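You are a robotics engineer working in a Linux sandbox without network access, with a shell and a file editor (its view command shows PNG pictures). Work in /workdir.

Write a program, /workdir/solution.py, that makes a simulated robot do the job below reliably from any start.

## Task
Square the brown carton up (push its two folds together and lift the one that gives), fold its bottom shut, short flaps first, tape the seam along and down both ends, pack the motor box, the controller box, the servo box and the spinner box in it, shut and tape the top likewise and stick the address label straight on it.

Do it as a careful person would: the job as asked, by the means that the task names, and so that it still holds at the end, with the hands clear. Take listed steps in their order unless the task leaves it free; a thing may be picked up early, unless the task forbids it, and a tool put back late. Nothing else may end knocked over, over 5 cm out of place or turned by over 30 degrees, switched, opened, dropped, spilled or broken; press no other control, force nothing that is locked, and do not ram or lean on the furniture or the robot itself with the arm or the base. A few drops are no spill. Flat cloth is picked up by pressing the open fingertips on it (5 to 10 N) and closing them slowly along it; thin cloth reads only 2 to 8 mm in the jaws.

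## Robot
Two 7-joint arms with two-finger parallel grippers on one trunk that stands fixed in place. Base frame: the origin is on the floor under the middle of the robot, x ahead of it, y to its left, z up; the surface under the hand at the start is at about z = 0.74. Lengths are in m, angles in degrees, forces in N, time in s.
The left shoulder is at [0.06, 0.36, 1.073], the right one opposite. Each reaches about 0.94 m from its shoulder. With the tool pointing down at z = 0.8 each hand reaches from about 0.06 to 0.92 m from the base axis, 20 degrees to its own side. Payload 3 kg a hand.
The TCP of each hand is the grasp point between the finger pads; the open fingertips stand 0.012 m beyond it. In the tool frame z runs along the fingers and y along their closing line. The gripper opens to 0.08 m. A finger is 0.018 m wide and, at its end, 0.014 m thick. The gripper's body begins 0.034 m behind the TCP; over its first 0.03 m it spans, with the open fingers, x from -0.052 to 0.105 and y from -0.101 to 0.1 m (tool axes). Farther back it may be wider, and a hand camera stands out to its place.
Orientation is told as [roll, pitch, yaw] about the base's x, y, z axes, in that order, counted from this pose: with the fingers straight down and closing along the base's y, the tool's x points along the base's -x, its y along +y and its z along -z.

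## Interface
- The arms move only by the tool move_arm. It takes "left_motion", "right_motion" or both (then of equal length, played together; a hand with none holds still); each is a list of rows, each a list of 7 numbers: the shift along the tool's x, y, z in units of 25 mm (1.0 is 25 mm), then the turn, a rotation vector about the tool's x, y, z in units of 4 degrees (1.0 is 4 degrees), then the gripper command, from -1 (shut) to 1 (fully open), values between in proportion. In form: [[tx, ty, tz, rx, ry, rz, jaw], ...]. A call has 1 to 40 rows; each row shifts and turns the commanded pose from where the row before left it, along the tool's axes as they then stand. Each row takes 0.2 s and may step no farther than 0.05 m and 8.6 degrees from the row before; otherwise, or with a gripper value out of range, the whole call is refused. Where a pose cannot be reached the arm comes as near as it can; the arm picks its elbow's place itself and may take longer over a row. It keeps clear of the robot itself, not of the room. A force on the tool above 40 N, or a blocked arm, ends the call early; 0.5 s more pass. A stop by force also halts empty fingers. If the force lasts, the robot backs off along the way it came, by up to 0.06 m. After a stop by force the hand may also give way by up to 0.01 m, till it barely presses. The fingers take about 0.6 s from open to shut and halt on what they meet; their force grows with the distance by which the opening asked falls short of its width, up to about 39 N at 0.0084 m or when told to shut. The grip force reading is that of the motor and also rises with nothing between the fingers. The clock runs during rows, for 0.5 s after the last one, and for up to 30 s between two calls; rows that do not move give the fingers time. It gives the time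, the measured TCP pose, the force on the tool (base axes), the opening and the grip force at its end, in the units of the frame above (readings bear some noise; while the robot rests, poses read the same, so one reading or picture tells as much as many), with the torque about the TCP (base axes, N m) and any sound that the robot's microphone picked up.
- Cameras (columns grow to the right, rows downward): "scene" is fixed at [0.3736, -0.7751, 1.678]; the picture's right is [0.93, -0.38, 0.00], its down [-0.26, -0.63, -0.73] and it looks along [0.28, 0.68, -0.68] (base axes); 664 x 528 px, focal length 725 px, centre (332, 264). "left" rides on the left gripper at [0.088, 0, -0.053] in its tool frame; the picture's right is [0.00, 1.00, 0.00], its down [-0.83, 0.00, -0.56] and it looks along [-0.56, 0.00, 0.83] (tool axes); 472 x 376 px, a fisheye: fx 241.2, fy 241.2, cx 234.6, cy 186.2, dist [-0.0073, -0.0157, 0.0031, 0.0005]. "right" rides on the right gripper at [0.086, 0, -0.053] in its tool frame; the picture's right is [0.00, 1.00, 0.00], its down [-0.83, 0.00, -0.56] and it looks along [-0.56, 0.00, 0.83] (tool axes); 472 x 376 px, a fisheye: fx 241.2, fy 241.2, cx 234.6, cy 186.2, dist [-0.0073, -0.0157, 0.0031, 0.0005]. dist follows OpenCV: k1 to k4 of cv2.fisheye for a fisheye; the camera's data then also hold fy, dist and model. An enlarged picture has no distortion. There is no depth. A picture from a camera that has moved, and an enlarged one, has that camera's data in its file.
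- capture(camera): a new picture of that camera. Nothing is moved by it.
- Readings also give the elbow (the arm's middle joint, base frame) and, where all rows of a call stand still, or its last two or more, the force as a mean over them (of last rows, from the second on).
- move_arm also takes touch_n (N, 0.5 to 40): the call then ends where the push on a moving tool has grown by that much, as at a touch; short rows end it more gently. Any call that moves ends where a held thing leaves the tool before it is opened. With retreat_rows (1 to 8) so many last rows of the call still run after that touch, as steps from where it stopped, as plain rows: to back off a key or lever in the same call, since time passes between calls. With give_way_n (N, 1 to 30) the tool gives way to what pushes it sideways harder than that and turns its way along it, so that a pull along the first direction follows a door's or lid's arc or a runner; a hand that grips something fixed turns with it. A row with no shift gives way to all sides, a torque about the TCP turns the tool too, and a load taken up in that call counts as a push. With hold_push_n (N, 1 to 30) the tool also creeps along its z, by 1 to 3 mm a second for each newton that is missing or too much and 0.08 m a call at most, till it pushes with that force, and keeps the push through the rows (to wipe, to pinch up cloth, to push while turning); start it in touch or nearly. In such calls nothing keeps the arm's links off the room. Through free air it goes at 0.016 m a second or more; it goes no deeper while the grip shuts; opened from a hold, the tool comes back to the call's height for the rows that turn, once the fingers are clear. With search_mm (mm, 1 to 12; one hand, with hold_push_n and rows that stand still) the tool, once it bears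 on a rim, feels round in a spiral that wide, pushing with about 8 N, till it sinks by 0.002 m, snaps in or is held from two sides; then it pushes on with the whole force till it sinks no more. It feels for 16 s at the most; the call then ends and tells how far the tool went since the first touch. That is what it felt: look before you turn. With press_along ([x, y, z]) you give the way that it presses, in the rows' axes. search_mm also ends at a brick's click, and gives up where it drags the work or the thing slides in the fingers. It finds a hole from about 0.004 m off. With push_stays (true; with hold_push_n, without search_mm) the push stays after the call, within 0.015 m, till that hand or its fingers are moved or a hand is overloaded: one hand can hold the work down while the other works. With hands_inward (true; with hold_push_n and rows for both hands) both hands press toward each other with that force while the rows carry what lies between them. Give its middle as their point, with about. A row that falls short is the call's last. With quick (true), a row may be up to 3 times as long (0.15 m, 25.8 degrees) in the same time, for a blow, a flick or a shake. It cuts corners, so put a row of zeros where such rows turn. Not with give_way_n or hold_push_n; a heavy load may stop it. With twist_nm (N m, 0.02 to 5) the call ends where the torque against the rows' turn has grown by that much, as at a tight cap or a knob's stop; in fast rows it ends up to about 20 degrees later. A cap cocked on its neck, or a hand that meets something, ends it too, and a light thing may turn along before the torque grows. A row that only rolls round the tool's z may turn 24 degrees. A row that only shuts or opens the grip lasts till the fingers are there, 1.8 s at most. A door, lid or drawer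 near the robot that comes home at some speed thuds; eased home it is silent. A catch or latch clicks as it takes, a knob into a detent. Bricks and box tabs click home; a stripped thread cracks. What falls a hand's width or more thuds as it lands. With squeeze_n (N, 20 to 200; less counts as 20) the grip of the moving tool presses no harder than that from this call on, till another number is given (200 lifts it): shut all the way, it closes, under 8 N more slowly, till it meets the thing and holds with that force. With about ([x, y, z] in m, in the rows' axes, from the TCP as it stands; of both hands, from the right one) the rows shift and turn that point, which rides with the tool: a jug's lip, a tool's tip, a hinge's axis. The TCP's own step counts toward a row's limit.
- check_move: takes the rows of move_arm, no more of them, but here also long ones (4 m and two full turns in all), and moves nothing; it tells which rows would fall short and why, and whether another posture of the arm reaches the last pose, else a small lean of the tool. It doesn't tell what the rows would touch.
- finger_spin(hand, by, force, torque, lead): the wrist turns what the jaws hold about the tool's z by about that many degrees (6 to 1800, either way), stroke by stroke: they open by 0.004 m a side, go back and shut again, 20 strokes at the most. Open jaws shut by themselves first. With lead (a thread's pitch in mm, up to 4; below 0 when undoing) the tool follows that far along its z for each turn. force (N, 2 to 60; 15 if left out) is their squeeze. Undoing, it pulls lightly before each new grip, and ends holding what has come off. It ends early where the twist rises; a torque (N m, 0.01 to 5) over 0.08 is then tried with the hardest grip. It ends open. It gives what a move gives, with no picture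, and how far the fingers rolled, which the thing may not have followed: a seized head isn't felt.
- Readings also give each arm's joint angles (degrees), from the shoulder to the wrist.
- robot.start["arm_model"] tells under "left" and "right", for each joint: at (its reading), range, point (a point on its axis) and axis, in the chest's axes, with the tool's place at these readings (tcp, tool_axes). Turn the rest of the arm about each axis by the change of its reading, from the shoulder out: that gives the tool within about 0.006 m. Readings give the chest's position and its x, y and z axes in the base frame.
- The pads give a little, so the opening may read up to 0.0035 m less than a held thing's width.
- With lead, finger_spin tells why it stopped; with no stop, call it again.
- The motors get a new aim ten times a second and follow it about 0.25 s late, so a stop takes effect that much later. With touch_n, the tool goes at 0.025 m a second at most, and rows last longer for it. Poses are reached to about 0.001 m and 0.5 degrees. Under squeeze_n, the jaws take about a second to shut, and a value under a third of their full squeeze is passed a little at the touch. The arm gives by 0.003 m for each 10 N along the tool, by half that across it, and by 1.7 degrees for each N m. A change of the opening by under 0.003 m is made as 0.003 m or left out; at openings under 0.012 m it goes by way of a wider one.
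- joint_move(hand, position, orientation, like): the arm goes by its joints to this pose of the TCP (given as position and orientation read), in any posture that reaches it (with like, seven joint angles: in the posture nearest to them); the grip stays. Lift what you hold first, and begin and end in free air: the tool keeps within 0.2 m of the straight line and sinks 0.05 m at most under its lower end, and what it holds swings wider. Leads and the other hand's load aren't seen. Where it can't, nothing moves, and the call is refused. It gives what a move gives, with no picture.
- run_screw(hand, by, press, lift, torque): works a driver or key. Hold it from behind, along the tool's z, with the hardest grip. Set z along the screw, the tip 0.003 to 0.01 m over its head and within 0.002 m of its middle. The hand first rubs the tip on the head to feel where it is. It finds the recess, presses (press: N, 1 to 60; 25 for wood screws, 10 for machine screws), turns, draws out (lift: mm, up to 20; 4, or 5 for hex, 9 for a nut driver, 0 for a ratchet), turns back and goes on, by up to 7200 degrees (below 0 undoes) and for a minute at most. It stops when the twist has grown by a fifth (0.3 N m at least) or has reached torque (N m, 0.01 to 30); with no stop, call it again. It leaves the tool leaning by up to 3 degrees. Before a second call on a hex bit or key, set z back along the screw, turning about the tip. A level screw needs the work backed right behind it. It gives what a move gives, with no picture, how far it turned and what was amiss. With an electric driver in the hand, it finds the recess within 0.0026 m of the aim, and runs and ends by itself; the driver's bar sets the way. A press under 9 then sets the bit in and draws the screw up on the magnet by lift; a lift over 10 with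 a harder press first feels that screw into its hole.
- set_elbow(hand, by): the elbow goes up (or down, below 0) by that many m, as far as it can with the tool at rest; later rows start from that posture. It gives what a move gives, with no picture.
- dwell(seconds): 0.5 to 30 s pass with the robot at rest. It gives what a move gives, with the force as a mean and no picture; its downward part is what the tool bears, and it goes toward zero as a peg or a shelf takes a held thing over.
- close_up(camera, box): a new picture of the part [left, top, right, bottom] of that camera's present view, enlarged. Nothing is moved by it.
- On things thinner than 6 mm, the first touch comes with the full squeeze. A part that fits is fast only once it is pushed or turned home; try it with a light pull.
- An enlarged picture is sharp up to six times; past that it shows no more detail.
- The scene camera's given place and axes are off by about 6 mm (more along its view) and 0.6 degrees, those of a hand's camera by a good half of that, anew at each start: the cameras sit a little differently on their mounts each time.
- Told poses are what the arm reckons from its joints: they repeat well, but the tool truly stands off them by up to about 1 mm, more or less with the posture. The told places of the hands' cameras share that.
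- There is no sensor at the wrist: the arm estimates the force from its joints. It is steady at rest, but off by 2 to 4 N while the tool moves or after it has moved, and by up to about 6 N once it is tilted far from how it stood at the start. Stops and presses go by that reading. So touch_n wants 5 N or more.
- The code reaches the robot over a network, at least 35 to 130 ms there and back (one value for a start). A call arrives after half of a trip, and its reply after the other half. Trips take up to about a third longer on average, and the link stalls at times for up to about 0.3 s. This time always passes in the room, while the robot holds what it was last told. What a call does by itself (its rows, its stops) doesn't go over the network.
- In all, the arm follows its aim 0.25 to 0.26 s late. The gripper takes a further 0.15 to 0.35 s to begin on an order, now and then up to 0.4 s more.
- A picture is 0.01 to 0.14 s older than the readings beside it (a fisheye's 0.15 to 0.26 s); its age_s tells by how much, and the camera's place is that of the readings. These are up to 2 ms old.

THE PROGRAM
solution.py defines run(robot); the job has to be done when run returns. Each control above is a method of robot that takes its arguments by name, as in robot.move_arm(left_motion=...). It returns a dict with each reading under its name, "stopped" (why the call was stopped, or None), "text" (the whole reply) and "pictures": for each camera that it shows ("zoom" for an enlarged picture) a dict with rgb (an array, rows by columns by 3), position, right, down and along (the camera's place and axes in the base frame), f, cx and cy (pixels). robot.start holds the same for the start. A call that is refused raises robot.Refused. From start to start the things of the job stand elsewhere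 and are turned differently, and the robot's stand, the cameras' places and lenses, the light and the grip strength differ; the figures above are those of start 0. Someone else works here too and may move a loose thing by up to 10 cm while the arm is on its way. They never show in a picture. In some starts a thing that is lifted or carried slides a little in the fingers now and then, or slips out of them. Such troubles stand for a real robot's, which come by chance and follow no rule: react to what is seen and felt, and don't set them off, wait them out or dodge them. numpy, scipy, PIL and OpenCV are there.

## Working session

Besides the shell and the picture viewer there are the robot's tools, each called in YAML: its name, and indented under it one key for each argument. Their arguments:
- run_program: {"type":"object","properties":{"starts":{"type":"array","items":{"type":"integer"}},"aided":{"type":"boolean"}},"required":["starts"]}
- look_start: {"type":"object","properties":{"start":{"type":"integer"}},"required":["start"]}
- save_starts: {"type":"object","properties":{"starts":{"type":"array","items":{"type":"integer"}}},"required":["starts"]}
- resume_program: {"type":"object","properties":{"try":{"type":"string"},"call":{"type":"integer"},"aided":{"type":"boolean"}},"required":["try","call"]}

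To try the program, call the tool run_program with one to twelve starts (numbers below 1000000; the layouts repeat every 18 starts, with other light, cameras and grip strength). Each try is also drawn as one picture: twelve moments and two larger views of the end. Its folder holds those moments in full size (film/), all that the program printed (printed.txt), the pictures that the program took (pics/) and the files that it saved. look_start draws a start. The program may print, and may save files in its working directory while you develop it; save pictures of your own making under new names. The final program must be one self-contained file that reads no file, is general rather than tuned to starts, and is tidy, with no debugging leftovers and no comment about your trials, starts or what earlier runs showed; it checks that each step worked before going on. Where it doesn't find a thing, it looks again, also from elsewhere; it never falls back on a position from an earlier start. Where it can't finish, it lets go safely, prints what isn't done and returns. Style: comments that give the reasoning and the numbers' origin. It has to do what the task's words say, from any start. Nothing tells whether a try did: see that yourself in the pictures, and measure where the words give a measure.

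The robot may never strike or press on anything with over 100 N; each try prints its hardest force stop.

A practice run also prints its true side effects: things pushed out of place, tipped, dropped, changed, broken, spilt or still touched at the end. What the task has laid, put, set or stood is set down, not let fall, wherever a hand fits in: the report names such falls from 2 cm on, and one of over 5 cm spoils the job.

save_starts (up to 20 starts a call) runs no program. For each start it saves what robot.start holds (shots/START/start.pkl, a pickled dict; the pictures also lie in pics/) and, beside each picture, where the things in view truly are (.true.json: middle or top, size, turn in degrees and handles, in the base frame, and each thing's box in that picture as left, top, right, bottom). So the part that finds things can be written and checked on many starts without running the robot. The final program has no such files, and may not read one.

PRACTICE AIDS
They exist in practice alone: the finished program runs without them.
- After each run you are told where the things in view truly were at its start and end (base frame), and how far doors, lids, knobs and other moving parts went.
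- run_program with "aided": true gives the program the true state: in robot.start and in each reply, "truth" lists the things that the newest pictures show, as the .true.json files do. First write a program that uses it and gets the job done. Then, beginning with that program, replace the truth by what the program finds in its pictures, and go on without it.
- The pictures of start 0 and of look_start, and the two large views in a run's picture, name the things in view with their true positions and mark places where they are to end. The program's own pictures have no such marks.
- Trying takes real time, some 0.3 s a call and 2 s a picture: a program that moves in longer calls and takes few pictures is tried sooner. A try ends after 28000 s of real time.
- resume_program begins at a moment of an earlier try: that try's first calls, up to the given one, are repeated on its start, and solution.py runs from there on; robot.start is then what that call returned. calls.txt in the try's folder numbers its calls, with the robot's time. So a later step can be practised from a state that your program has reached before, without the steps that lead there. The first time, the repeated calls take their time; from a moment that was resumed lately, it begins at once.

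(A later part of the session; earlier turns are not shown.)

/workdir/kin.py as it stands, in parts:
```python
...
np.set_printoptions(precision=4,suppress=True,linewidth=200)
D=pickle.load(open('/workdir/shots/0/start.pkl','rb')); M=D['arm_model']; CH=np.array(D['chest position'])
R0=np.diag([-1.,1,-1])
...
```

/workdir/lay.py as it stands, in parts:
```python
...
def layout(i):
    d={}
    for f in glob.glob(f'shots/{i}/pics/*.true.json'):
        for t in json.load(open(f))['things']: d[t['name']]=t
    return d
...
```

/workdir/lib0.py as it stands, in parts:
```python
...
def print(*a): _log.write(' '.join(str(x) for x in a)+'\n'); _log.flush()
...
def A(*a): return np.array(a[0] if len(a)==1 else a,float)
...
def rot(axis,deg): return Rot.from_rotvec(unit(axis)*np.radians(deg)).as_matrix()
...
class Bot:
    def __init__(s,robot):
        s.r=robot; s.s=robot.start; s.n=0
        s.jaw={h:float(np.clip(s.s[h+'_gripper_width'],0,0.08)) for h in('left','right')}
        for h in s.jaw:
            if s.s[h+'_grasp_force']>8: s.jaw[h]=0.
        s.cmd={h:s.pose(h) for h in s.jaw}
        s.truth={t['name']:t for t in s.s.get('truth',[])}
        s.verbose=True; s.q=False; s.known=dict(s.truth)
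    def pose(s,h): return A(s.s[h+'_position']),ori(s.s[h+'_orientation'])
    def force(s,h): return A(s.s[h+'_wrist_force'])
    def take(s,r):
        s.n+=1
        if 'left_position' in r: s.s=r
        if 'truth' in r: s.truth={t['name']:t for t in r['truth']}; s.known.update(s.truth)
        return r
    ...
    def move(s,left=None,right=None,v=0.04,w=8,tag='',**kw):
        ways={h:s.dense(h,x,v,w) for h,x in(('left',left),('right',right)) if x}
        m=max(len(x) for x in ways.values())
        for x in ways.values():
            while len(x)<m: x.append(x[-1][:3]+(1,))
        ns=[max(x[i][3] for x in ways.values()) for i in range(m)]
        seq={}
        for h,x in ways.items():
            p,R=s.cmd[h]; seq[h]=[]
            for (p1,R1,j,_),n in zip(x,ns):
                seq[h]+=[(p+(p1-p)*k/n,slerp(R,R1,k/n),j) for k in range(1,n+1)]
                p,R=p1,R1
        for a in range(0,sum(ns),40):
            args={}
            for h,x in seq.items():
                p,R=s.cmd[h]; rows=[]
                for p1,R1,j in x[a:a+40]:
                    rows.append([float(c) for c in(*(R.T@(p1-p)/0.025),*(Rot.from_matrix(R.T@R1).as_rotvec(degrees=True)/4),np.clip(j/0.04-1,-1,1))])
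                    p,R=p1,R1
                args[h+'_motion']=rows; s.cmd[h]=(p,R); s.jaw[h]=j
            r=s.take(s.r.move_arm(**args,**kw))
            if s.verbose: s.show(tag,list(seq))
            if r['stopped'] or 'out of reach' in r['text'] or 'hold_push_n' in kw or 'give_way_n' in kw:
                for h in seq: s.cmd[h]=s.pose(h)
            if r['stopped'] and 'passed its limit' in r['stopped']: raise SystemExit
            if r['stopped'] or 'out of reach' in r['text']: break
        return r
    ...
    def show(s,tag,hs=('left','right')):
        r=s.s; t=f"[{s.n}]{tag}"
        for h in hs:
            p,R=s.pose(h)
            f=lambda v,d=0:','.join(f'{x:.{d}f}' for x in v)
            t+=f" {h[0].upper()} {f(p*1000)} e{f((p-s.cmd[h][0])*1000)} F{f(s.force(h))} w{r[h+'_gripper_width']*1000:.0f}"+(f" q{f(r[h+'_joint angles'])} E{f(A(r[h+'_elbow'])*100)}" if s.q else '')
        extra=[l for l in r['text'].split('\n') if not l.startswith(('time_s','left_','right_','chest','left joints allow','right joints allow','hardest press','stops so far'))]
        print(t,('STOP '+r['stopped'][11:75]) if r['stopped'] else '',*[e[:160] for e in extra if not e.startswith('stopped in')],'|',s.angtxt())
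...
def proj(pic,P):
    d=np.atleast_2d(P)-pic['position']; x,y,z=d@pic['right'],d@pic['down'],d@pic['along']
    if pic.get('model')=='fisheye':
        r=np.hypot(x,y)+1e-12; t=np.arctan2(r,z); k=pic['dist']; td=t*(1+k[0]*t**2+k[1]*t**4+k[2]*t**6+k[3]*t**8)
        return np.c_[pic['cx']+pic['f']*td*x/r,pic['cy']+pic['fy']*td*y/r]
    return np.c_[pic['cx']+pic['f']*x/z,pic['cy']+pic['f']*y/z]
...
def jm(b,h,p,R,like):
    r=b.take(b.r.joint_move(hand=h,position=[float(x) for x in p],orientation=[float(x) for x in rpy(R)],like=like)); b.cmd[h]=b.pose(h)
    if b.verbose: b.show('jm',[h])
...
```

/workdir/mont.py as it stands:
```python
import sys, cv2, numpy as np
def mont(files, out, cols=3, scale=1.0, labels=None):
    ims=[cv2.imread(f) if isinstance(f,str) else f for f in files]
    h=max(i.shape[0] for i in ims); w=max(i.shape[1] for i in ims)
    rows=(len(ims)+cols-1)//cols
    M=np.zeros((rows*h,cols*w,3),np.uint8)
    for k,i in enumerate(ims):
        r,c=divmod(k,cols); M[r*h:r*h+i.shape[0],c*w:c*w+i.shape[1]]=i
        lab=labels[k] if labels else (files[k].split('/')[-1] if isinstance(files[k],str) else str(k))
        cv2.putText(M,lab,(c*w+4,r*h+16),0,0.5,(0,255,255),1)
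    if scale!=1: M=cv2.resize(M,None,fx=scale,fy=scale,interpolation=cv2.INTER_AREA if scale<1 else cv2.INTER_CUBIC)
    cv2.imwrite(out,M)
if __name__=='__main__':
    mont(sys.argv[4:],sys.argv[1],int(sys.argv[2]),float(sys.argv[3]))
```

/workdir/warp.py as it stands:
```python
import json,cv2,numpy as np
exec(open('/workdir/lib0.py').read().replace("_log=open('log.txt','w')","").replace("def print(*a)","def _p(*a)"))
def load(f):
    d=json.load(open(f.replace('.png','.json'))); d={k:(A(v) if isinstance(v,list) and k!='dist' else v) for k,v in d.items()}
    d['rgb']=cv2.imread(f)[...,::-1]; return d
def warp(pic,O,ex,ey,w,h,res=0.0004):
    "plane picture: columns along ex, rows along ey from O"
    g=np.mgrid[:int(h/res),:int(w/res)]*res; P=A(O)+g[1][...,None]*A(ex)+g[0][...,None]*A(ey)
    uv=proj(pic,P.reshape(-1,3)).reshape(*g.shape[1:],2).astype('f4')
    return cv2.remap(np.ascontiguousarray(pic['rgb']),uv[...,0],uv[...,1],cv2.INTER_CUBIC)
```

```bash
mkdir -p /workdir/src; cd /workdir; cat > src/1_geometry.py <<'E'
"""Square up a flat carton, tape its bottom, pack four boxes, tape its top and label it.

The file has four parts: geometry, the arms (kinematics and planning), sight, and the job.
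Lengths are in m, angles in degrees, forces in N, all in the robot's base frame.
"""
from collections import namedtuple
from itertools import product

import cv2
import numpy as np
from scipy.spatial.transform import Rotation

# ======================================================================================
# Geometry
# ======================================================================================

X, Y, Z = np.eye(3)
TABLE = 0.74                      # height of the table top, from the robot's description
SIDE = {'left': 1, 'right': -1}   # sign of y on each hand's own side
OTHER = {'left': 'right', 'right': 'left'}
OPEN = 0.08                       # the gripper's full opening
TIP = 0.012                       # the fingertips stand this far beyond the TCP
HALF_FINGER = 0.009               # half a finger's width
DOWN = np.diag([-1.0, 1.0, -1.0])  # tool axes at roll = pitch = yaw = 0

# A pose of the TCP: place, tool axes as columns, and opening (None: as it is).
Pose = namedtuple('Pose', 'p R jaw', defaults=[None])
# A cuboid: middle, axes as columns, half sizes.
Block = namedtuple('Block', 'centre R half')


class Trouble(Exception):
    """A step did not go as it should; the text says how."""


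def vec(*values):
    return np.array(values, float)


def unit(v):
    return np.asarray(v, float) / np.linalg.norm(v)


def sin(degrees):
    return np.sin(np.radians(degrees))


def cos(degrees):
    return np.cos(np.radians(degrees))


def wrap(angle, period=360):
    return (angle + period / 2) % period - period / 2


def heading(v):
    """Direction of a vector seen from above."""
    return np.degrees(np.arctan2(v[1], v[0]))


def turn(axis, degrees):
    """Rotation matrix about a unit axis."""
    k = np.array([[0, -axis[2], axis[1]], [axis[2], 0, -axis[0]], [-axis[1], axis[0], 0]])
    return np.eye(3) + sin(degrees) * k + (1 - cos(degrees)) * k @ k


def frame(z, x):
    """Axes with the given z, and an x as near to the given one as that allows."""
    z = unit(z)
    x = unit(x - z * (z @ x))
    return np.column_stack([x, np.cross(z, x), z])


def turn_between(a, b):
    """Rotation vector in degrees, in a's own axes, that takes axes a to axes b."""
    return Rotation.from_matrix(a.T @ b).as_rotvec(degrees=True)


def shifted(pose, by, jaw=None):
    return Pose(pose.p + by, pose.R, pose.jaw if jaw is None else jaw)


def steps_between(a, b, step, swing):
    """How many rows it takes from pose a to pose b with no row over step m or swing degrees."""
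    need = max(np.linalg.norm(b.p - a.p) / step, np.linalg.norm(turn_between(a.R, b.R)) / swing)
    return max(1, int(np.ceil(need - 1e-6)))


def between(a, b, count):
    """count evenly spaced poses after a, ending at b."""
    swing = turn_between(a.R, b.R)
    jaw = a.jaw if b.jaw is None else b.jaw
    return [Pose(a.p + (b.p - a.p) * t,
                 a.R @ Rotation.from_rotvec(swing * t, degrees=True).as_matrix(), jaw)
            for t in np.arange(1, count + 1) / count]


def upright_block(x, y, yaw, size, foot=TABLE):
    """A cuboid of this size that stands at the height foot."""
    half = np.asarray(size, float) / 2
    return Block(vec(x, y, foot + half[2]), turn(Z, yaw), half)


def distance_to(block, points):
    """Distance of points (..., 3) from a block's surface, negative inside."""
    beyond = np.abs((points - block.centre) @ block.R) - block.half
    return np.linalg.norm(np.maximum(beyond, 0), axis=-1) + np.minimum(beyond.max(-1), 0)


def clearance(blocks, centres, radii):
    """Least gap between the blocks and each set of spheres (..., spheres, 3)."""
    gap = np.full(centres.shape[:-2], 1.0)
    for block in blocks:
        gap = np.minimum(gap, (distance_to(block, centres) - radii).min(-1))
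    return gap


def sphere_gap(a, a_radii, b, b_radii):
    """Least gap between two sets of spheres (..., spheres, 3)."""
    squares = ((a * a).sum(-1)[..., :, None] + (b * b).sum(-1)[..., None, :]
               - 2 * a @ np.swapaxes(b, -1, -2))
    return (np.sqrt(np.maximum(squares, 0)) - a_radii[:, None] - b_radii).min((-1, -2))


E
cat > src/2_arms.py <<'E'
# ======================================================================================
# The arms
# ======================================================================================

# Joint ranges and link offsets, as robot.start["arm_model"] gives them. Each offset leads
# from a joint to the next (the last to the TCP), in the axes of the link between them.
RANGES = vec([-164, 164], [-99, 99], [-164, 164], [6, 174], [-164, 164], [-33, 179], [-209, 119])
LINKS = vec([0, 0, 0], [0, 0, 0.316], [0.0825, 0, 0], [-0.0825, 0, 0.384], [0, 0, 0],
            [-0.088, 0, 0.107], [0, 0, 0.1])
SHOULDERS = {hand: vec(0.06, 0.36 * side, 1.073) for hand, side in SIDE.items()}

# Spheres that cover the links, sized from the pictures of the arm: link, x, y, z, radius.
# Link 7 stands for the tool frame. The first five, up to the elbow, are the upper arm.
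LINK_SPHERES = vec(
    [1, 0, 0, 0.12, 0.065], [1, 0, 0, 0.21, 0.065], [2, 0.02, 0.02, -0.02, 0.07],
    [3, 0, 0.05, 0, 0.065], [3, 0, -0.05, 0, 0.065], [3, -0.06, -0.02, 0.05, 0.065],
    [3, -0.0825, 0, 0.12, 0.06], [4, 0, 0, -0.2, 0.06], [4, 0, 0.055, -0.14, 0.045],
    [4, 0, 0.08, -0.07, 0.045], [4, 0, 0.075, 0, 0.06], [5, 0, -0.005, 0, 0.06],
    [5, -0.088, 0, 0.01, 0.055], [5, -0.07, 0, -0.035, 0.055], [7, 0, 0, -0.14, 0.048],
    [7, 0.045, 0.045, -0.128, 0.038])
UPPER_ARM = 5
# The same for the gripper's body, the block behind it and its camera (tool frame).
HAND_SPHERES = vec(
    *[[0, y, z, 0.023] for y in np.linspace(-0.08, 0.08, 7) for z in (-0.055, -0.086)],
    [-0.032, 0.012, -0.063, 0.023], [-0.032, -0.012, -0.063, 0.023],
    [0.052, 0, -0.078, 0.02], [0.092, 0, -0.066, 0.019])

FLIGHT_GAP = 0.025   # room kept in free flight: covers the spheres' and the sighting errors
LEVER = 0.3          # m that one radian counts as, where turns and shifts are weighed together


def hand_spheres(jaw):
    """x, y, z, radius of the spheres that cover a hand with this opening (tool frame)."""
    fingers = [[0, side * (jaw / 2 + out), z, radius] for side in (1, -1)
               for out, z, radius in ((0.007, 0.003, 0.009), (0.014, -0.02, 0.014))]
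    return np.vstack([HAND_SPHERES, fingers])


def chain(hand, q):
    """Origins (n, 8, 3) and axes (n, 8, 3, 3) of the seven links and the tool, for postures q."""
    count = len(q)
    origins, axes = np.empty((count, 8, 3)), np.empty((count, 8, 3, 3))
    p, R = np.tile(SHOULDERS[hand], (count, 1)), np.tile(np.eye(3), (count, 1, 1))
    cosines, sines = cos(q)[..., None], sin(q)[..., None]
    for i in range(7):
        # Odd joints bend about y; even ones roll about z, in mirrored sense on the two arms.
        a, b, s = (2, 0, sines[:, i]) if i % 2 else (0, 1, -SIDE[hand] * sines[:, i])
        first, second = R[..., a].copy(), R[..., b].copy()
        R[..., a] = cosines[:, i] * first + s * second
        R[..., b] = cosines[:, i] * second - s * first
        origins[:, i], axes[:, i] = p, R
        p = p + R @ LINKS[i]
    origins[:, 7], axes[:, 7] = p, R
    return origins, axes


def jacobian(hand, origins, axes):
    joints = np.where((np.arange(7) % 2 == 1)[:, None], axes[:, :7, :, 1],
                      -SIDE[hand] * axes[:, :7, :, 2])
    shifts = np.cross(joints, origins[:, 7:] - origins[:, :7])
    return np.swapaxes(np.concatenate([shifts, LEVER * joints], -1), 1, 2)


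def pursue(hand, q, pose, rounds):
    """Move postures q to a pose by least joint motion, as the arm itself does along rows.

    Returns the new postures and by how much each misses the pose."""
    for i in range(rounds + 1):
        origins, axes = chain(hand, q)
        swing = Rotation.from_matrix(pose.R @ np.swapaxes(axes[:, 7], 1, 2)).as_rotvec()
        miss = np.hstack([pose.p - origins[:, 7], LEVER * swing])
        if i == rounds:
            return q, np.linalg.norm(miss, axis=1)
        J = jacobian(hand, origins, axes)
        Jt = np.swapaxes(J, 1, 2)
        dq = np.degrees(Jt @ np.linalg.solve(J @ Jt + 1e-4 * np.eye(6), miss[..., None]))[..., 0]
        q = np.clip(q + dq / np.maximum(1, np.abs(dq).max(1, keepdims=True) / 25), *RANGES.T)


class Arms:
    """Drives the two arms and keeps them off what is known of the room."""

    def __init__(self, robot):
        self.robot = robot
        self.reading = robot.start
        self.random = np.random.default_rng(0)
        # The robot keeps its commanded pose between calls, and with it any preload.
        self.aim = {hand: self.pose(hand)._replace(jaw=OPEN) for hand in SIDE}
        self.load = {hand: np.empty((0, 4)) for hand in SIDE}   # spheres of what a hand holds
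        self.room = {'table': Block(vec(0.7, 0, TABLE - 0.5), np.eye(3), vec(1, 1.5, 0.5)),
                     'mast': upright_block(-0.08, 0, 0, (0.16, 0.16, 1.2))}
        for hand, shoulder in SHOULDERS.items():
            self.room[hand + ' column'] = upright_block(*shoulder[:2], 0, (0.15, 0.15, 0.36))

    # ---- readings ----

    def pose(self, hand):
        R = Rotation.from_euler('xyz', self.reading[hand + '_orientation'], degrees=True)
        return Pose(vec(*self.reading[hand + '_position']), R.as_matrix() @ DOWN, self.width(hand))

    def width(self, hand):
        return self.reading[hand + '_gripper_width']

    def force(self, hand):
        return vec(*self.reading[hand + '_wrist_force'])

    def joints(self, hand):
        return vec(*self.reading[hand + '_joint angles'])

    def call(self, control, **arguments):
        reply = getattr(self.robot, control)(**arguments)
        if 'left_position' in reply:
            self.reading = reply
        return reply

    def wait(self, seconds):
        self.call('dwell', seconds=seconds)

    def settle(self, hand):
        """After a stop the robot's commanded pose is wherever the hand has come to be."""
        self.aim[hand] = self.pose(hand)._replace(jaw=self.aim[hand].jaw)

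    # ---- straight motion ----

    def move(self, ways, step=0.04, swing=8, **options):
        """Take hands through their lists of poses, in step with each other.

        step and swing bound a row of 0.2 s. Returns whether the touch asked for in the
        options ended the motion; any other stop raises Trouble."""
        rows = {hand: [self.aim[hand]] for hand in ways}
        for goals in zip(*ways.values()):
            count = max(steps_between(rows[hand][-1], goal, step, swing)
                        for hand, goal in zip(ways, goals))
            for hand, goal in zip(ways, goals):
                rows[hand] += between(rows[hand][-1], goal, count)
        for first in range(0, len(rows[hand]) - 1, 40):
            motions = {}
            for hand, poses in rows.items():
                part = poses[first:first + 41]
                motions[hand + '_motion'] = [
                    [*map(float, a.R.T @ (b.p - a.p) / 0.025),
                     *map(float, turn_between(a.R, b.R) / 4),
                     float(np.clip(2 * b.jaw / OPEN - 1, -1, 1))] for a, b in zip(part, part[1:])]
            try:
                reply = self.call('move_arm', **motions, **options)
            except self.robot.Refused as refusal:
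                raise Trouble(f'a motion was refused: {refusal}') from None
            why = reply['stopped'] or ('out of reach' in reply['text'] and 'out of reach')
            for hand, poses in rows.items():
                self.aim[hand] = poses[first:first + 41][-1]
                if why or 'hold_push_n' in options:
                    self.settle(hand)
            if why and 'touch_n' in options and 'touch' in why:
                return True
            if why:
                raise Trouble(why)
        return False

    def go(self, hand, *poses, **options):
        return self.move({hand: poses}, **options)

    def nudge(self, hand, by, **options):
        return self.go(hand, shifted(self.aim[hand], by), **options)

    def jaws(self, hand, opening, **options):
        self.go(hand, self.aim[hand]._replace(jaw=opening), **options)

    # ---- what a posture would touch ----

    def tool_spheres(self, hand, jaw=None):
        own = hand_spheres(self.width(hand) if jaw is None else jaw)
        return np.vstack([own, self.load[hand]])

    def body(self, hand, q):
        """Centres (n, spheres, 3) and radii of the links, then the hand, in postures q."""
        tool = self.tool_spheres(hand)
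        links = np.r_[LINK_SPHERES[:, 0].astype(int), [7] * len(tool)]
        spheres = np.vstack([LINK_SPHERES[:, 1:], tool])
        origins, axes = chain(hand, q)
        centres = origins[:, links] + np.einsum('nsij,sj->nsi', axes[:, links], spheres[:, :3])
        return centres, spheres[:, 3]

    def blocks(self, ignore=()):
        return [block for name, block in self.room.items() if not name.startswith(tuple(ignore))]

    def own_gap(self, centres, radii):
        """Gap between the hand with its load and the same arm's upper part."""
        hand = len(LINK_SPHERES) - 2
        return sphere_gap(centres[:, :UPPER_ARM], radii[:UPPER_ARM], centres[:, hand:], radii[hand:])

    def flight_gap(self, hand, q):
        """Least gap of the whole arm, in each posture, to the room and to the other arm."""
        centres, radii = self.body(hand, q)
        other = self.body(OTHER[hand], self.joints(OTHER[hand])[None])
        return np.min([clearance(self.blocks(), centres[:, 2:], radii[2:]),
                       sphere_gap(centres, radii, *other) - 0.01,
                       self.own_gap(centres, radii)], axis=0)

    def hand_gap(self, hand, poses, ignore=()):
        """Least gap of the hand and its load, over these poses, to the things not ignored."""
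        gaps = []
        for pose in poses:
            spheres = self.tool_spheres(hand, pose.jaw)
            gaps.append(clearance(self.blocks(ignore), pose.p + spheres[:, :3] @ pose.R.T,
                                  spheres[:, 3]))
        return float(min(gaps))

    # ---- choosing postures ----

    def postures(self, hand, stroke, ignore=()):
        """Postures in which a stroke (a list of poses) can be begun, with a merit for each.

        Each is followed through the stroke as the arm would. Merit 1 means ample room to
        joint limits, singularities and obstacles; under 0, the stroke cannot be made.
        Returns merits (n), postures along the stroke (n, steps, 7), best first."""
        reach = stroke[0].p - SHOULDERS[hand]
        natural = vec(-SIDE[hand] * heading(reach), 25, 0, 110, 0, 60, -45)
        seeds = natural + vec(70, 50, 90, 45, 135, 45, 150) * self.random.uniform(-1, 1, (120, 7))
        q, miss = pursue(hand, np.vstack([self.joints(hand), seeds]), stroke[0], 25)
        path = [q[miss < 5e-4]]
        for a, b in zip(stroke, stroke[1:]):
            for pose in between(a, b, steps_between(a, b, 0.04, 12)):
                if len(path[-1]):
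                    q, miss = pursue(hand, path[-1], pose, 3)
                    path = [earlier[miss < 0.002] for earlier in path + [q]]
        path = np.stack(path, 1)
        if not len(path):
            return np.empty(0), path
        q = path.reshape(-1, 7)
        centres, radii = self.body(hand, q)
        links = slice(2, len(LINK_SPHERES))
        J = jacobian(hand, *chain(hand, q))
        margins = np.stack([
            (np.minimum(q - RANGES[:, 0], RANGES[:, 1] - q).min(1) - 1) / 14,
            (140 - q[:, 5]) / 15,     # bent back farther, the hand's camera meets the forearm
            np.sqrt(np.linalg.eigvalsh(J @ np.swapaxes(J, 1, 2))[:, 0].clip(0)) / 0.07,
            clearance(self.blocks(ignore), centres[:, links], radii[links]) / 0.04,
            self.own_gap(centres, radii) / 0.04], -1).reshape(len(path), -1, 5).min(1).clip(max=1)
        # Among equals, take what is near the present posture and keeps the elbow high.
        detour = np.abs(path[:, 0] - self.joints(hand)).mean(1) + np.abs(path[:, 0, 2]) / 3
        merits = margins.min(1) * (0.7 + 0.3 * margins.mean(1)) * np.exp(-detour / 600)
        order = np.argsort(-merits)
        return merits[order], path[order]

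    def apart(self, hand, paths, other_paths):
        """Least gap (n, m) between the arms for each pairing of their paths of postures."""
        def spheres(arm, q):
            moments = np.linspace(0, q.shape[1] - 1, 6).round().astype(int)
            centres, radii = self.body(arm, q[:, moments].reshape(-1, 7))
            return centres.reshape(len(q), 6, -1, 3), radii
        (a, a_radii), (b, b_radii) = spheres(hand, paths), spheres(OTHER[hand], other_paths)
        return sphere_gap(a[:, None], a_radii, b[None], b_radii).min(-1)

    def choose(self, hand, stroke, ignore=(), alone=False):
        """The best merit and starting posture for one arm's stroke while the other stays."""
        merits, paths = self.postures(hand, stroke, ignore)
        if not len(merits):
            return -1.0, None
        if not alone:
            gaps = self.apart(hand, paths, self.joints(OTHER[hand])[None, None])[:, 0]
            merits = np.minimum(merits, (gaps - 0.01) / 0.05 + 0.01 * merits)
        return merits.max(), paths[merits.argmax(), 0]

    def begin(self, hand, stroke, ignore=()):
        """Bring a hand to the first pose of a stroke, in a posture that lasts to its end."""
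        merit, q = self.choose(hand, stroke, ignore)
        if merit <= 0:
            raise Trouble(f'the {hand} arm has no posture for its next stroke')
        self.fly(hand, q)
        self.go(hand, stroke[0])

    def begin_both(self, strokes, ignore=()):
        """The same for strokes that the two arms make together."""
        found = [self.postures(hand, strokes[hand], ignore) for hand in SIDE]
        if not all(len(merits) for merits, _ in found):
            raise Trouble('the arms have no postures for their next stroke')
        (left_merits, left), (right_merits, right) = [(m[:24], p[:24]) for m, p in found]
        own = np.minimum.outer(left_merits, right_merits)
        merits = (np.minimum(own, (self.apart('left', left, right) - 0.01) / 0.06)
                  + 0.02 * np.add.outer(left_merits, right_merits))
        i, j = np.unravel_index(merits.argmax(), merits.shape)
        if merits[i, j] <= 0:
            raise Trouble('the arms have no postures for their next stroke')
        goals = {'left': left[i, 0], 'right': right[j, 0]}
        # The arm whose goal is freer goes first; the other makes way if it has to.
        first = max(SIDE, key=lambda hand: self.flight_gap(hand, goals[hand][None])[0])
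        if self.flight_gap(first, goals[first][None])[0] < 0.01:
            self.park(OTHER[first])
        for hand in (first, OTHER[first]):
            self.fly(hand, goals[hand])
        self.move({hand: stroke[:1] for hand, stroke in strokes.items()})

    def park(self, hand):
        """High above the table's near corner, out of the other arm's way."""
        self.begin(hand, [Pose(vec(0.45, 0.33 * SIDE[hand], 1.1), DOWN)])

    # ---- free flight ----

    def route(self, hand, start, goal):
        """Postures joined by straight, free joint motions (two random trees, then shortcuts)."""
        ends = self.flight_gap(hand, np.array([start, goal]))

        def free(a, b):
            q = np.linspace(a, b, int(np.abs(b - a).max() / 2.5) + 2)
            # Close to an end that is itself tight, it is enough not to come any nearer.
            allowed = np.minimum(*[gap - 0.002 + 0.0006 * np.abs(q - end).max(1)
                                   for gap, end in zip(ends, (start, goal))])
            return (self.flight_gap(hand, q) > allowed.clip(max=FLIGHT_GAP)).all()

        if free(start, goal):
            return [start, goal]
        trees = [[[start]], [[goal]]]     # each node is kept as its way from the root
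        for attempt in range(2500):
            own, far = trees[attempt % 2], trees[1 - attempt % 2]
            target = start + (goal - start) * self.random.uniform()
            target = target + self.random.normal(0, 25 + attempt / 20, 7)
            target = np.clip(target, RANGES[:, 0] + 5, RANGES[:, 1] - 5)
            way = min(own, key=lambda nodes: np.abs(nodes[-1] - target).sum())
            stride = target - way[-1]
            node = way[-1] + stride * min(1, self.random.uniform(10, 45) / np.abs(stride).max())
            if not free(way[-1], node):
                continue
            own.append(way + [node])
            rest = min(far, key=lambda nodes: np.abs(nodes[-1] - node).sum())
            if free(node, rest[-1]):
                nodes = (own[-1] + rest[::-1])[::-1 if attempt % 2 else 1]
                short, i = [start], 0
                while i < len(nodes) - 1:
                    i = next(j for j in range(len(nodes) - 1, i, -1)
                             if j == i + 1 or free(nodes[i], nodes[j]))
                    short.append(nodes[i])
                return short
        raise Trouble(f'the {hand} arm finds no free way')

    def fly(self, hand, goal):
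        """Go to a posture by joint moves, each so short that the robot has no choice of path."""
        nodes = self.route(hand, self.joints(hand), goal)
        for a, b in zip(nodes, nodes[1:]):
            for q in np.linspace(a, b, int(np.ceil(np.abs(b - a).max() / 50)) + 1)[1:]:
                origins, axes = chain(hand, q[None])
                angles = Rotation.from_matrix(axes[0, 7] @ DOWN).as_euler('xyz', degrees=True)
                try:
                    reply = self.call('joint_move', hand=hand, position=origins[0, 7].tolist(),
                                      orientation=angles.tolist(), like=q.tolist())
                except self.robot.Refused as refusal:
                    raise Trouble(f'a joint move was refused: {refusal}') from None
                self.settle(hand)
                if reply['stopped']:
                    raise Trouble(reply['stopped'])


E
grep -h -i "stopped" runs/*/log.txt | head -0; grep -h -o "STOP.*" runs/*/log.txt | cut -c1-90 | sort | uniq -c | sort -rn | head -12; python3 -c "
import json,glob,cv2
f=sorted(glob.glob('runs/047_start15/pics/*zoom*.json'))
for x in f[:3]: print(x,json.load(open(x)),cv2.imread(x.replace('.json','.png')).shape)"
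```

```text
      2 STOP row 4 (left hand): the arm was blocked; the commanded pose is no the left forearm lea
      1 STOP row 9 (right hand): the force on the tool passed its limit at 54 | lw=67 rb=0 C=376,-
      1 STOP row 9 (right hand): the force on the tool passed its limit at 46 | kt=0 C=256,-132,86
      1 STOP row 5 (right hand): the force on the tool passed its limit at 52 | lw=68 rb=1 C=375,-
      1 STOP row 5 (right hand): the force on the tool passed its limit at 49 stops so far: 5, the
      1 STOP row 5 (right hand): the force on the tool passed its limit at 47 stops so far: 4, the
      1 STOP row 5 (right hand): the force on the tool passed its limit at 44 stops so far: 3, the
      1 STOP row 5 (right hand): the force on the tool changed by as much as  | kb=0 kt=0 kw=96 fb
      1 STOP row 4 (right hand): the force on the tool passed its limit at 52 | kt=0 lw=69 C=374,-
      1 STOP row 4 (right hand): the force on the tool passed its limit at 51 | rb=-1 C=374,-40,86
      1 STOP row 4 (right hand): the force on the tool passed its limit at 45 | kb=0 kt=0 kw=178 f
      1 STOP row 4 (right hand): the force on the tool passed its limit at 42 stops so far: 2, the
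runs/047_start15/pics/452_zoom.json {'position': [0.352, -0.0975, 0.9417], 'right': [0.3833, -0.9236, 0.0017], 'down': [-0.6534, -0.2724, -0.7063], 'along': [0.6528, 0.2697, -0.7079], 'f': 398.1, 'cx': 234.8, 'cy': 240.0, 'age_s': 0.194} (472, 472, 3)
```

```bash
cd /workdir; grep -h -o "force on the tool changed.*" runs/*/calls.txt runs/*/printed.txt | head -2; sed -i "s/if why and 'touch_n' in options and 'touch' in why:/if why and 'touch_n' in options and 'changed by' in why:/" src/2_arms.py
cat > src/dev.py <<'E'

# ---------------- development hooks (not part of the final file) ----------------
import pickle, base64, time as _time, traceback
np.set_printoptions(precision=4,suppress=True,linewidth=200)
_log=open('log.txt','w')
def print(*a): _log.write(' '.join(str(x) for x in a)+'\n'); _log.flush()
class DEV: n=0; truth={}; known={}; verbose=False; old={}; shots=[]; tag=''; base=0
def _angtxt():
    d={''.join(w[0] for w in n[13:].replace('back','kack').split()[:2]):round(t['now']) for n,t in sorted(DEV.truth.items()) if 'now' in t}
    d.update({'C':f"{','.join(str(round(x*1000)) for x in t['centre'])},y{t['yaw']:.0f},t{t['tilt']}" for n,t in DEV.truth.items() if n=='brown carton'})
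    old=DEV.old; DEV.old={**old,**d}
    return ' '.join(f'{k}={v}' for k,v in d.items() if old.get(k,0)!=v and k not in('kw','rw'))
_call=Arms.call
def _logged(s,control,**a):
    DEV.n+=1
    try: r=_call(s,control,**a)
    except Exception as e:
        print(f'[{DEV.n}] {control} REFUSED',str(e)[:300]); raise
    if 'truth' in r: DEV.truth={t['name']:t for t in r['truth']}; DEV.known.update(DEV.truth)
    if control in('capture','close_up'):
        for d in r['pictures'].values():
            h=a['camera']; d=dict(d); d['rgb']=cv2.imencode('.png',d['rgb'])[1]
            with open('shots.pkl','ab') as f: pickle.dump(dict(n=DEV.n,tag=DEV.tag,hand=h,data=d,pose=tuple(s.pose(h)) if h in SIDE else None,truth=dict(DEV.truth)),f)
        return r
    f=lambda v,d=0:','.join(f'{x:.{d}f}' for x in v)
    hs=[h for h in SIDE if h+'_motion' in a or a.get('hand')==h]
    extra=[l[:200] for l in r['text'].split('\n') if not l.startswith(('time_s','left_','right_','chest','left joints allow','right joints allow','hardest press','stops so far','stopped in'))]
    t=f"[{DEV.n}]{control[0]}"+''.join(f" {h[0].upper()} {f(s.pose(h).p*1000)} F{f(s.force(h))} w{s.width(h)*1000:.0f}"+(f" q{f(s.joints(h))}" if control=='joint_move' or r['stopped'] else '') for h in hs)
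    print(('' if extra or r['stopped'] else '  ')+t,('STOP '+r['stopped'][:200]) if r['stopped'] else '',*extra,'|',_angtxt())
    return r
Arms.call=_logged
def dev_start(robot):
    DEV.truth={t['name']:t for t in robot.start.get('truth',[])}; DEV.known.update(DEV.truth)
E
cat > build.sh <<'E'
#!/bin/bash
# build.sh [extra.py] : dev build (src parts + dev hooks + extra); build.sh final : the plain file
cd /workdir
if [ "$1" = final ]; then cat src/[0-9]*.py > solution.py; else cat src/[0-9]*.py src/dev.py $1 > solution.py; fi
python3 -m py_compile solution.py
E
chmod +x build.sh
cat > /tmp/x.py <<'E'
def campose(c,look,up,mount):
    Rc=frame(look,up)@frame(vec(-0.56,0,0.83),vec(0.83,0,0.56)).T
    return Pose(c-Rc@mount,Rc,OPEN)
def run(robot):
    dev_start(robot); a=Arms(robot)
    a.room['wall']=upright_block(0.6,0.62,0,(2,0.2,1.5)); a.room['low']=upright_block(0.65,0,0,(0.9,1.2,0.1)); a.room['leaf']=upright_block(1.0,0,0,(0.3,1.2,0.3))
    m=vec(0.087,0,-0.053)
    def view(h,c,look,ups,tag):
        t=_time.process_time()
        best=max(((a.choose(h,[campose(c,look,u,m)]),i) for i,u in enumerate(ups)),key=lambda o:o[0][0])
        print(tag,best[0][0],best[1],_time.process_time()-t)
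        if best[0][0]<=0: return
        a.fly(h,best[0][1]); a.wait(0.5); DEV.tag=tag; return a.call('capture',camera=h)['pictures'][h]
    view('right',vec(0.52,-0.22,1.17),-Z,[-X],'survey')
    a.call('close_up',camera='right',box=[80,200,390,330])
    view('left',vec(0.62,0.27,1.15),-Z,[-X],'survey')
    a.call('close_up',camera='left',box=[80,200,390,330])
    for h,c in(('left',vec(0.65,0.25,1.03)),('right',vec(0.6,0.1,1.05))):
        a.park(OTHER[h])
        for k,(d,u) in enumerate(((vec(0,0,0),-X),(vec(0,0,0),X),(vec(-0.1,-0.15,-0.04),Y),(vec(-0.1,-0.12,0.05),-Y))):
            try: view(h,c+d,vec(0.66,0.27,0.74)-c-d,[u],'cal')
            except Trouble as e: print('TROUBLE',e)
E
./build.sh /tmp/x.py; cat > lg.sh <<'E'
#!/bin/bash
# lg.sh [run-prefix] [-v]: log of a run (newest by default); without -v only notable lines
cd /workdir; d=$(ls -d runs/${1}* | tail -1); echo "== $d"
if [ "$2" = -v ]; then cut -c1-230 $d/log.txt; else grep -v '^  \[' $d/log.txt | cut -c1-230; fi; tail -8 $d/printed.txt | cut -c1-200
E
chmod +x lg.sh
```

```text
(no output)
```

run_program:
  starts: [5]
  aided: true

```text
start 5: the program ran to its end; ended at 72 s after 56 calls; force stops 0; side effects: none; picture: runs/051_start5/film.png
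truly, at the start (base frame, m): brown carton middle [0.598, -0.01, 0.742], turned -94.0 degrees; motor box middle [0.652, 0.223, 0.759], turned -98.0 degrees; brown carton inside top [0.556, -0.007, 0.818], turned -94.0 degrees; controller box middle [0.585, 0.351, 0.752], turned 89.0 degrees; servo box middle [0.74, 0.32, 0.755], turned -107.0 degrees; spinner box middle [0.901, 0.407, 0.76], turned -39.0 degrees; address label middle [0.865, 0.241, 0.815], turned -90.0 degrees; brown carton back wall middle [0.586, -0.16, 0.751], turned to 178.0 degrees (shut 90.0, open 0.0); brown carton back bottom flap middle [0.5, -0.153, 0.751], turned to 0.0 degrees (shut 90.0, open 0.0); brown carton right wall middle [0.584, -0.195, 0.744], turned to 2.0 degrees (shut 90.0, open 0.0); brown carton right bottom flap middle [0.502, -0.189, 0.744], turned to -0.0 degrees (shut 90.0, open 0.0); brown carton back top flap middle [0.673, -0.166, 0.751], turned to 0.0 degrees (shut 90.0, open 0.0); brown carton right top flap middle [0.666, -0.201, 0.744], turned to -0.0 degrees (shut 90.0, open 0.0); brown carton front bottom flap middle [0.512, -0.004, 0.742], turned to 0.0 degrees (shut 90.0, open 0.0); brown carton left wall middle [0.6, 0.025, 0.748], turned to 2.0 degrees (shut 90.0, open 0.0); brown carton front top flap middle [0.684, -0.017, 0.742], turned to 0.0 degrees (shut 90.0, open 0.0)
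truly, at the end (base frame, m): brown carton middle [0.598, -0.01, 0.742], turned -94.0 degrees; motor box middle [0.652, 0.223, 0.759], turned -98.0 degrees; brown carton inside top [0.556, -0.007, 0.818], turned -94.0 degrees; controller box middle [0.585, 0.351, 0.752], turned 89.0 degrees; servo box middle [0.74, 0.32, 0.755], turned -107.0 degrees; spinner box middle [0.901, 0.407, 0.76], turned -39.0 degrees; address label middle [0.865, 0.241, 0.815], turned -90.0 degrees; brown carton left bottom flap middle [0.518, 0.031, 0.748], turned to 0.0 degrees (shut 90.0, open 0.0); brown carton left wall middle [0.6, 0.025, 0.748], turned to 2.0 degrees (shut 90.0, open 0.0); brown carton front bottom flap middle [0.512, -0.004, 0.742], turned to 0.0 degrees (shut 90.0, open 0.0); brown carton left top flap middle [0.683, 0.019, 0.748], turned to 0.0 degrees (shut 90.0, open 0.0); brown carton front top flap middle [0.684, -0.017, 0.742], turned to 0.0 degrees (shut 90.0, open 0.0); brown carton back bottom flap middle [0.5, -0.153, 0.751], turned to 0.0 degrees (shut 90.0, open 0.0); brown carton back wall middle [0.586, -0.16, 0.751], turned to 178.0 degrees (shut 90.0, open 0.0); brown carton right bottom flap middle [0.502, -0.189, 0.744], turned to -0.0 degrees (shut 90.0, open 0.0); brown carton right wall middle [0.584, -0.195, 0.744], turned to 2.0 degrees (shut 90.0, open 0.0)
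truly, parts that move: brown carton back wall turns from 90 (shut) to 0 (open) degrees: 178 at the start, 178 to 178 on the way, 178 at the end; brown carton back bottom flap turns from 90 (shut) to 0 (open) degrees: 0 at the start, 0 to 0 on the way, 0 at the end; brown carton right wall turns from 90 (shut) to 0 (open) degrees: 2 at the start, 2 to 2 on the way, 2 at the end; brown carton right bottom flap turns from 90 (shut) to 0 (open) degrees: -0 at the start, -0 to -0 on the way, -0 at the end; brown carton back top flap turns from 90 (shut) to 0 (open) degrees: 0 at the start, 0 to 0 on the way, 0 at the end; brown carton right top flap turns from 90 (shut) to 0 (open) degrees: -0 at the start, -0 to -0 on the way, -0 at the end; brown carton front bottom flap turns from 90 (shut) to 0 (open) degrees: 0 at the start, 0 to 0 on the way, 0 at the end; brown carton left wall turns from 90 (shut) to 0 (open) degrees: 2 at the start, 2 to 2 on the way, 2 at the end
```

```bash
cd /workdir; ./lg.sh 051 -v | head -60; ls runs/051_start5; python3 mont.py v/a.png 4 0.8 $(ls runs/051_start5/pics/*.png | grep -v 000_)
```

```text
== runs/051_start5
survey 0.9726554576479748 0 0.060983226
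  [1]j R 563,-220,1077 F1,0,-1 w80 q12,17,1,93,7,103,12  | lw=2 C=598,-10,742,y-94,t0
  [2]d  | 
survey 0.9511683958824252 0 0.05388831100000002
  [5]j L 596,298,1090 F-0,2,-0 w80 q-0,8,6,103,2,86,6  | 
  [6]j L 663,270,1058 F-0,2,1 w80 q5,38,3,64,3,112,9  | 
  [7]d  | 
  [10]j R 449,-330,1100 F1,0,-1 w80 q4,-29,0,143,0,66,4  | 
  [11]m R 450,-330,1100 F1,0,-1 w80  | 
cal 0.6678882932084401 0 0.04023208999999994
  [12]j L 695,256,940 F0,2,0 w80 q7,49,2,62,0,102,11  | 
  [13]d  | 
cal 0.713548161682989 0 0.03747976900000005
  [15]j L 720,3,1050 F2,0,-0 w80 q37,34,-4,77,-31,64,11  | 
  [16]j L 781,61,1070 F4,1,-2 w80 q43,31,-19,91,-68,38,-0  | 
  [17]j L 744,119,1017 F4,-0,-2 w80 q49,27,-34,104,-106,12,-12  | 
  [18]j L 611,256,937 F1,-1,-1 w80 q57,24,-54,118,-141,-15,-24  | 
  [19]d  | 
cal 0.9262419235591238 0 0.03791306800000005
  [21]j L 727,148,957 F4,1,-2 w80 q51,30,-34,110,-111,22,-21  | 
  [22]j L 724,121,949 F5,1,-1 w80 q47,36,-18,101,-82,58,-16  | 
  [23]j L 591,113,897 F3,0,-1 w80 q43,42,-1,93,-52,94,-12  | 
  [24]d  | 
cal 0.9173742381065565 0 0.03419737600000006
  [26]j L 593,6,1070 F1,1,-1 w80 q43,21,3,96,-47,80,-1  | 
  [27]j L 570,79,1015 F0,-1,1 w80 q32,8,-0,118,-15,52,45  | 
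  [28]j L 571,203,1013 F1,0,-0 w80 q24,-5,-7,141,16,24,91  | 
  [29]d  | 
  [31]j L 521,260,1059 F1,0,0 w80 q14,-17,-3,142,8,45,48  | 
  [32]j L 450,330,1100 F1,0,0 w80 q3,-29,1,143,0,66,4  | 
  [33]m L 450,330,1100 F1,1,-0 w80  | 
cal 0.37681593823342213 0 0.033487545999999924
  [34]j R 587,-179,1119 F0,-1,1 w80 q10,1,7,109,7,72,11  | 
  [35]j R 656,4,1068 F-1,-1,0 w80 q17,32,13,75,13,79,18  | 
  [36]j R 657,140,976 F-0,-1,0 w80 q24,63,18,40,20,86,24  | 
  [37]d  | 
cal 0.9048332363431565 0 0.05031928799999985
  [39]j R 712,84,946 F-0,-1,0 w80 q23,52,19,62,-20,64,4  | 
  [40]j R 705,104,978 F-0,-1,1 w80 q22,41,22,83,-62,42,-17  | 
  [41]j R 573,147,963 F0,-1,1 w80 q20,30,25,105,-105,20,-36  | 
  [42]d  | 
cal 0.9198049597281677 0 0.03871690999999999
  [44]j R 725,-24,1017 F-1,-1,0 w80 q17,26,12,101,-72,26,-35  | 
  [45]j R 793,-224,1078 F0,0,-0 w80 q13,22,-1,98,-39,34,-33  | 
  [46]j R 687,-164,965 F-0,-2,0 w80 q16,22,1,106,5,46,-25  | 
  [47]j R 565,-60,920 F0,-2,1 w80 q17,22,4,115,48,58,-18  | 
  [48]j R 501,36,947 F-2,-2,1 w80 q20,22,6,124,91,70,-10  | 
  [49]j R 549,-13,928 F-3,-1,2 w80 q19,23,1,128,108,69,-3  | 
  [50]d  | 
cal 0.9440402071562584 0 0.049456197999999896
  [52]j R 477,4,918 F0,0,0 w80 q29,18,0,125,64,59,-12  | 
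  [53]j R 492,7,953 F-1,-1,-2 w80 q38,12,-1,121,20,49,-20  | 
  [54]j R 520,69,1056 F-0,-2,-2 w80 q46,7,-1,118,-24,39,-28  | 
  [55]d  | 
calls.txt
film
film.png
log.txt
pics
printed.txt
shots.pkl
solution.py
```

View /workdir/v/a.png

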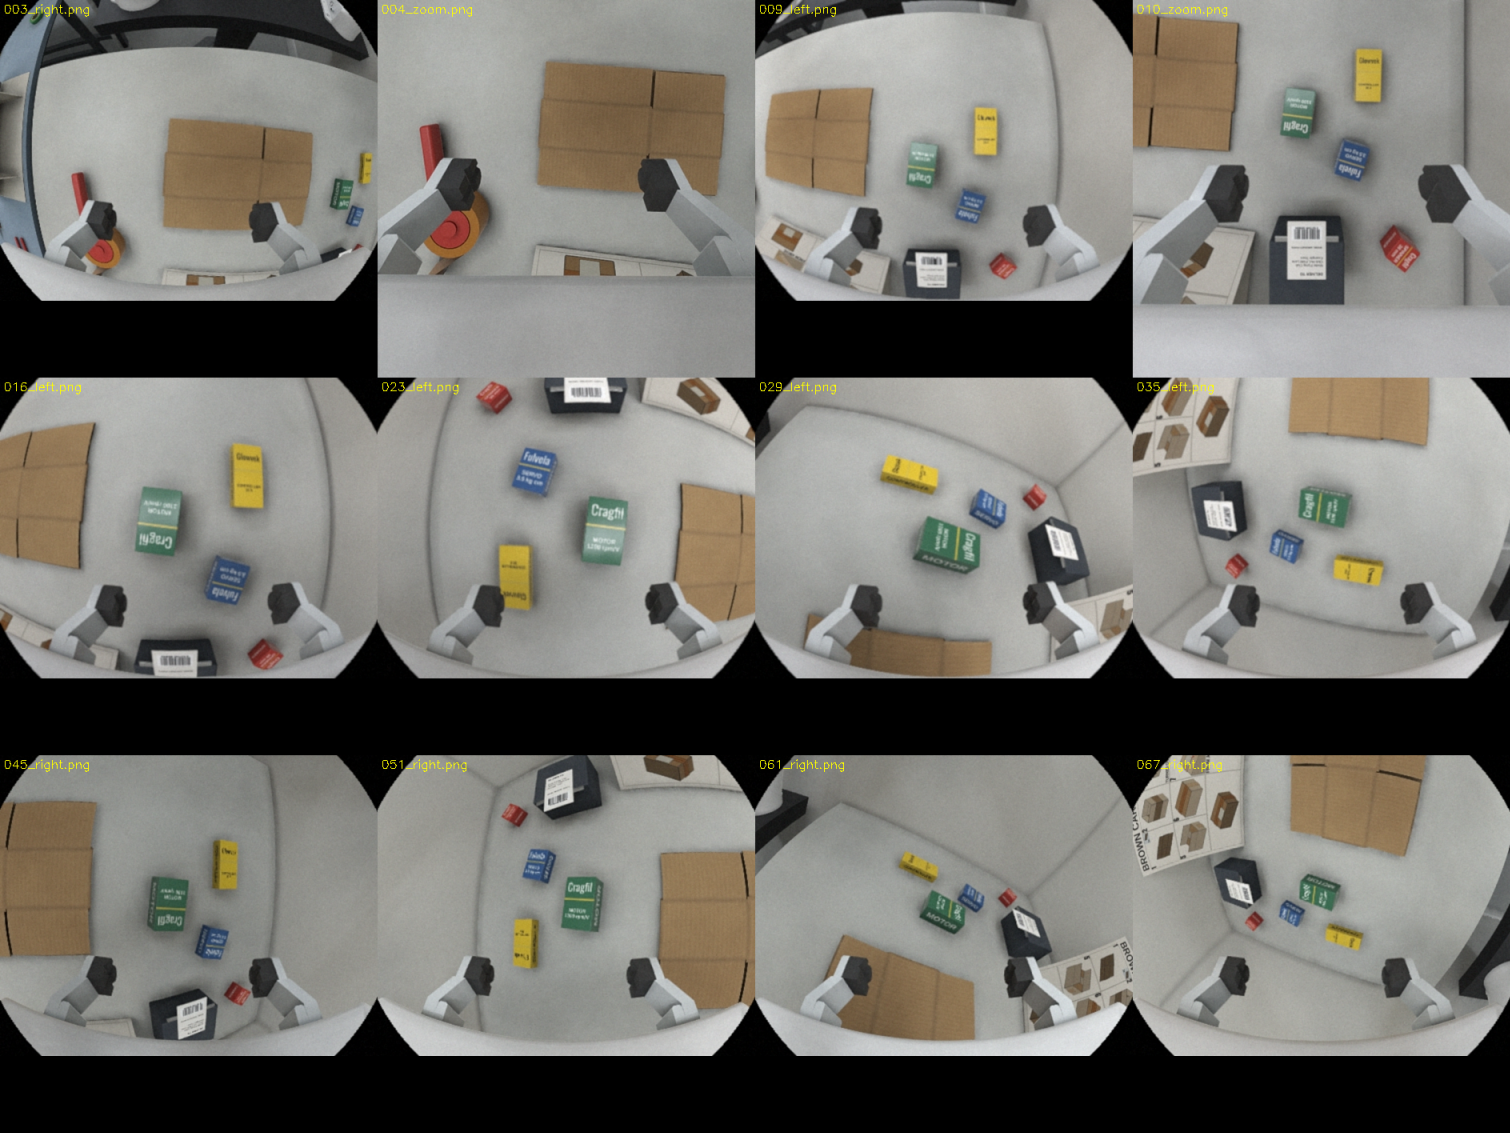

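```bash
cd /workdir; cat > /tmp/a.py <<'E'
import pickle,json,glob,numpy as np,cv2
from warp import *
from lay import layout
def hs(rgb,white):
    c=rgb/white; I=c.mean(-1)+0.08
    a=(c[...,0]-(c[...,1]+c[...,2])/2)/I; b=(c[...,1]-c[...,2])*0.866/I
    return np.degrees(np.arctan2(b,a)),np.hypot(a,b),c.mean(-1)
res={}
for i in range(18):
    T=layout(i)
    for h in('left','right'):
        p=load(f'shots/{i}/pics/000_{h}.png'); rgb=cv2.GaussianBlur(np.ascontiguousarray(p['rgb']),(0,0),1).astype(float)
        g=rgb[40:240,90:380].reshape(-1,3); g=g[g.mean(1)>np.percentile(g.mean(1),50)]
        white=np.median(g,0); H,S,V=hs(rgb,white)
        res.setdefault('white',[]).append([*white])
        def samp(n,P):
            uv=proj(p,P).round().astype(int); ok=(uv[:,0]>30)&(uv[:,0]<440)&(uv[:,1]>20)&(uv[:,1]<250)
            if ok.all():
                hh=H[uv[:,1],uv[:,0]]; hh=np.where(hh<-60,hh+360,hh)
                res.setdefault(n,[]).append([np.median(hh),np.median(S[uv[:,1],uv[:,0]]),np.median(V[uv[:,1],uv[:,0]])])
        grid=np.array([[a,b,0] for a in np.linspace(-.35,.35,7) for b in np.linspace(-.35,.35,7)])
        for n,t in T.items():
            if n.endswith('box') or n=='address label': samp(n,A(t['centre'])+A(0,0,t['size'][2]/2)+(grid*t['size'])@rot(Z,t['yaw']).T)
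            if n=='brown carton': samp(n,A(t['centre'])+(grid*0.2)@rot(Z,t['yaw']).T)
            if n=='address label': samp('feeder',A(t['centre'])+(A(0.042,0.03,0)+grid*[0.005,0.04,0])@rot(Z,t['yaw']).T)
            if n=='red tape gun':
                R=rot(Z,t['yaw']); samp('handle',A(t['centre'])+A(0,0,.015)+(A(-0.094,-0.016,0)+grid*[0.08,0.005,0])@R.T); samp('core',A(t['centre'])+A(0,0,.027)+(A(0.035,0.007,0)+grid*0.04)@R.T); samp('roll',A(t['centre'])+A(0,0,.027)+(A(0.035,0.052,0)+grid*0.004)@R.T)
        res.setdefault('grey',[]).append([0,np.percentile(S[40:100,150:320],90),0])
for n,v in res.items():
    v=np.array(v); print(n,len(v),*[np.percentile(v[:,k],[0,20,50,80,100]).round(2) for k in range(3)])
for f in sorted(glob.glob('runs/051_start5/pics/*_left.png')+glob.glob('runs/051_start5/pics/*_right.png'),key=lambda f:f[-8:]):
    rgb=cv2.imread(f)[...,::-1].astype(float); g=rgb[40:240,90:380].reshape(-1,3); g=g[g.mean(1)>np.percentile(g.mean(1),50)]; w=np.median(g,0); print(f[-12:],w,w/w[1])
E
PYTHONPATH=. python3 /tmp/a.py
```

```text
Traceback (most recent call last):
  File "/tmp/a.py", line 1, in <module>
    import pickle,json,glob,numpy as np,cv2
ModuleNotFoundError: No module named 'cv2'
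```

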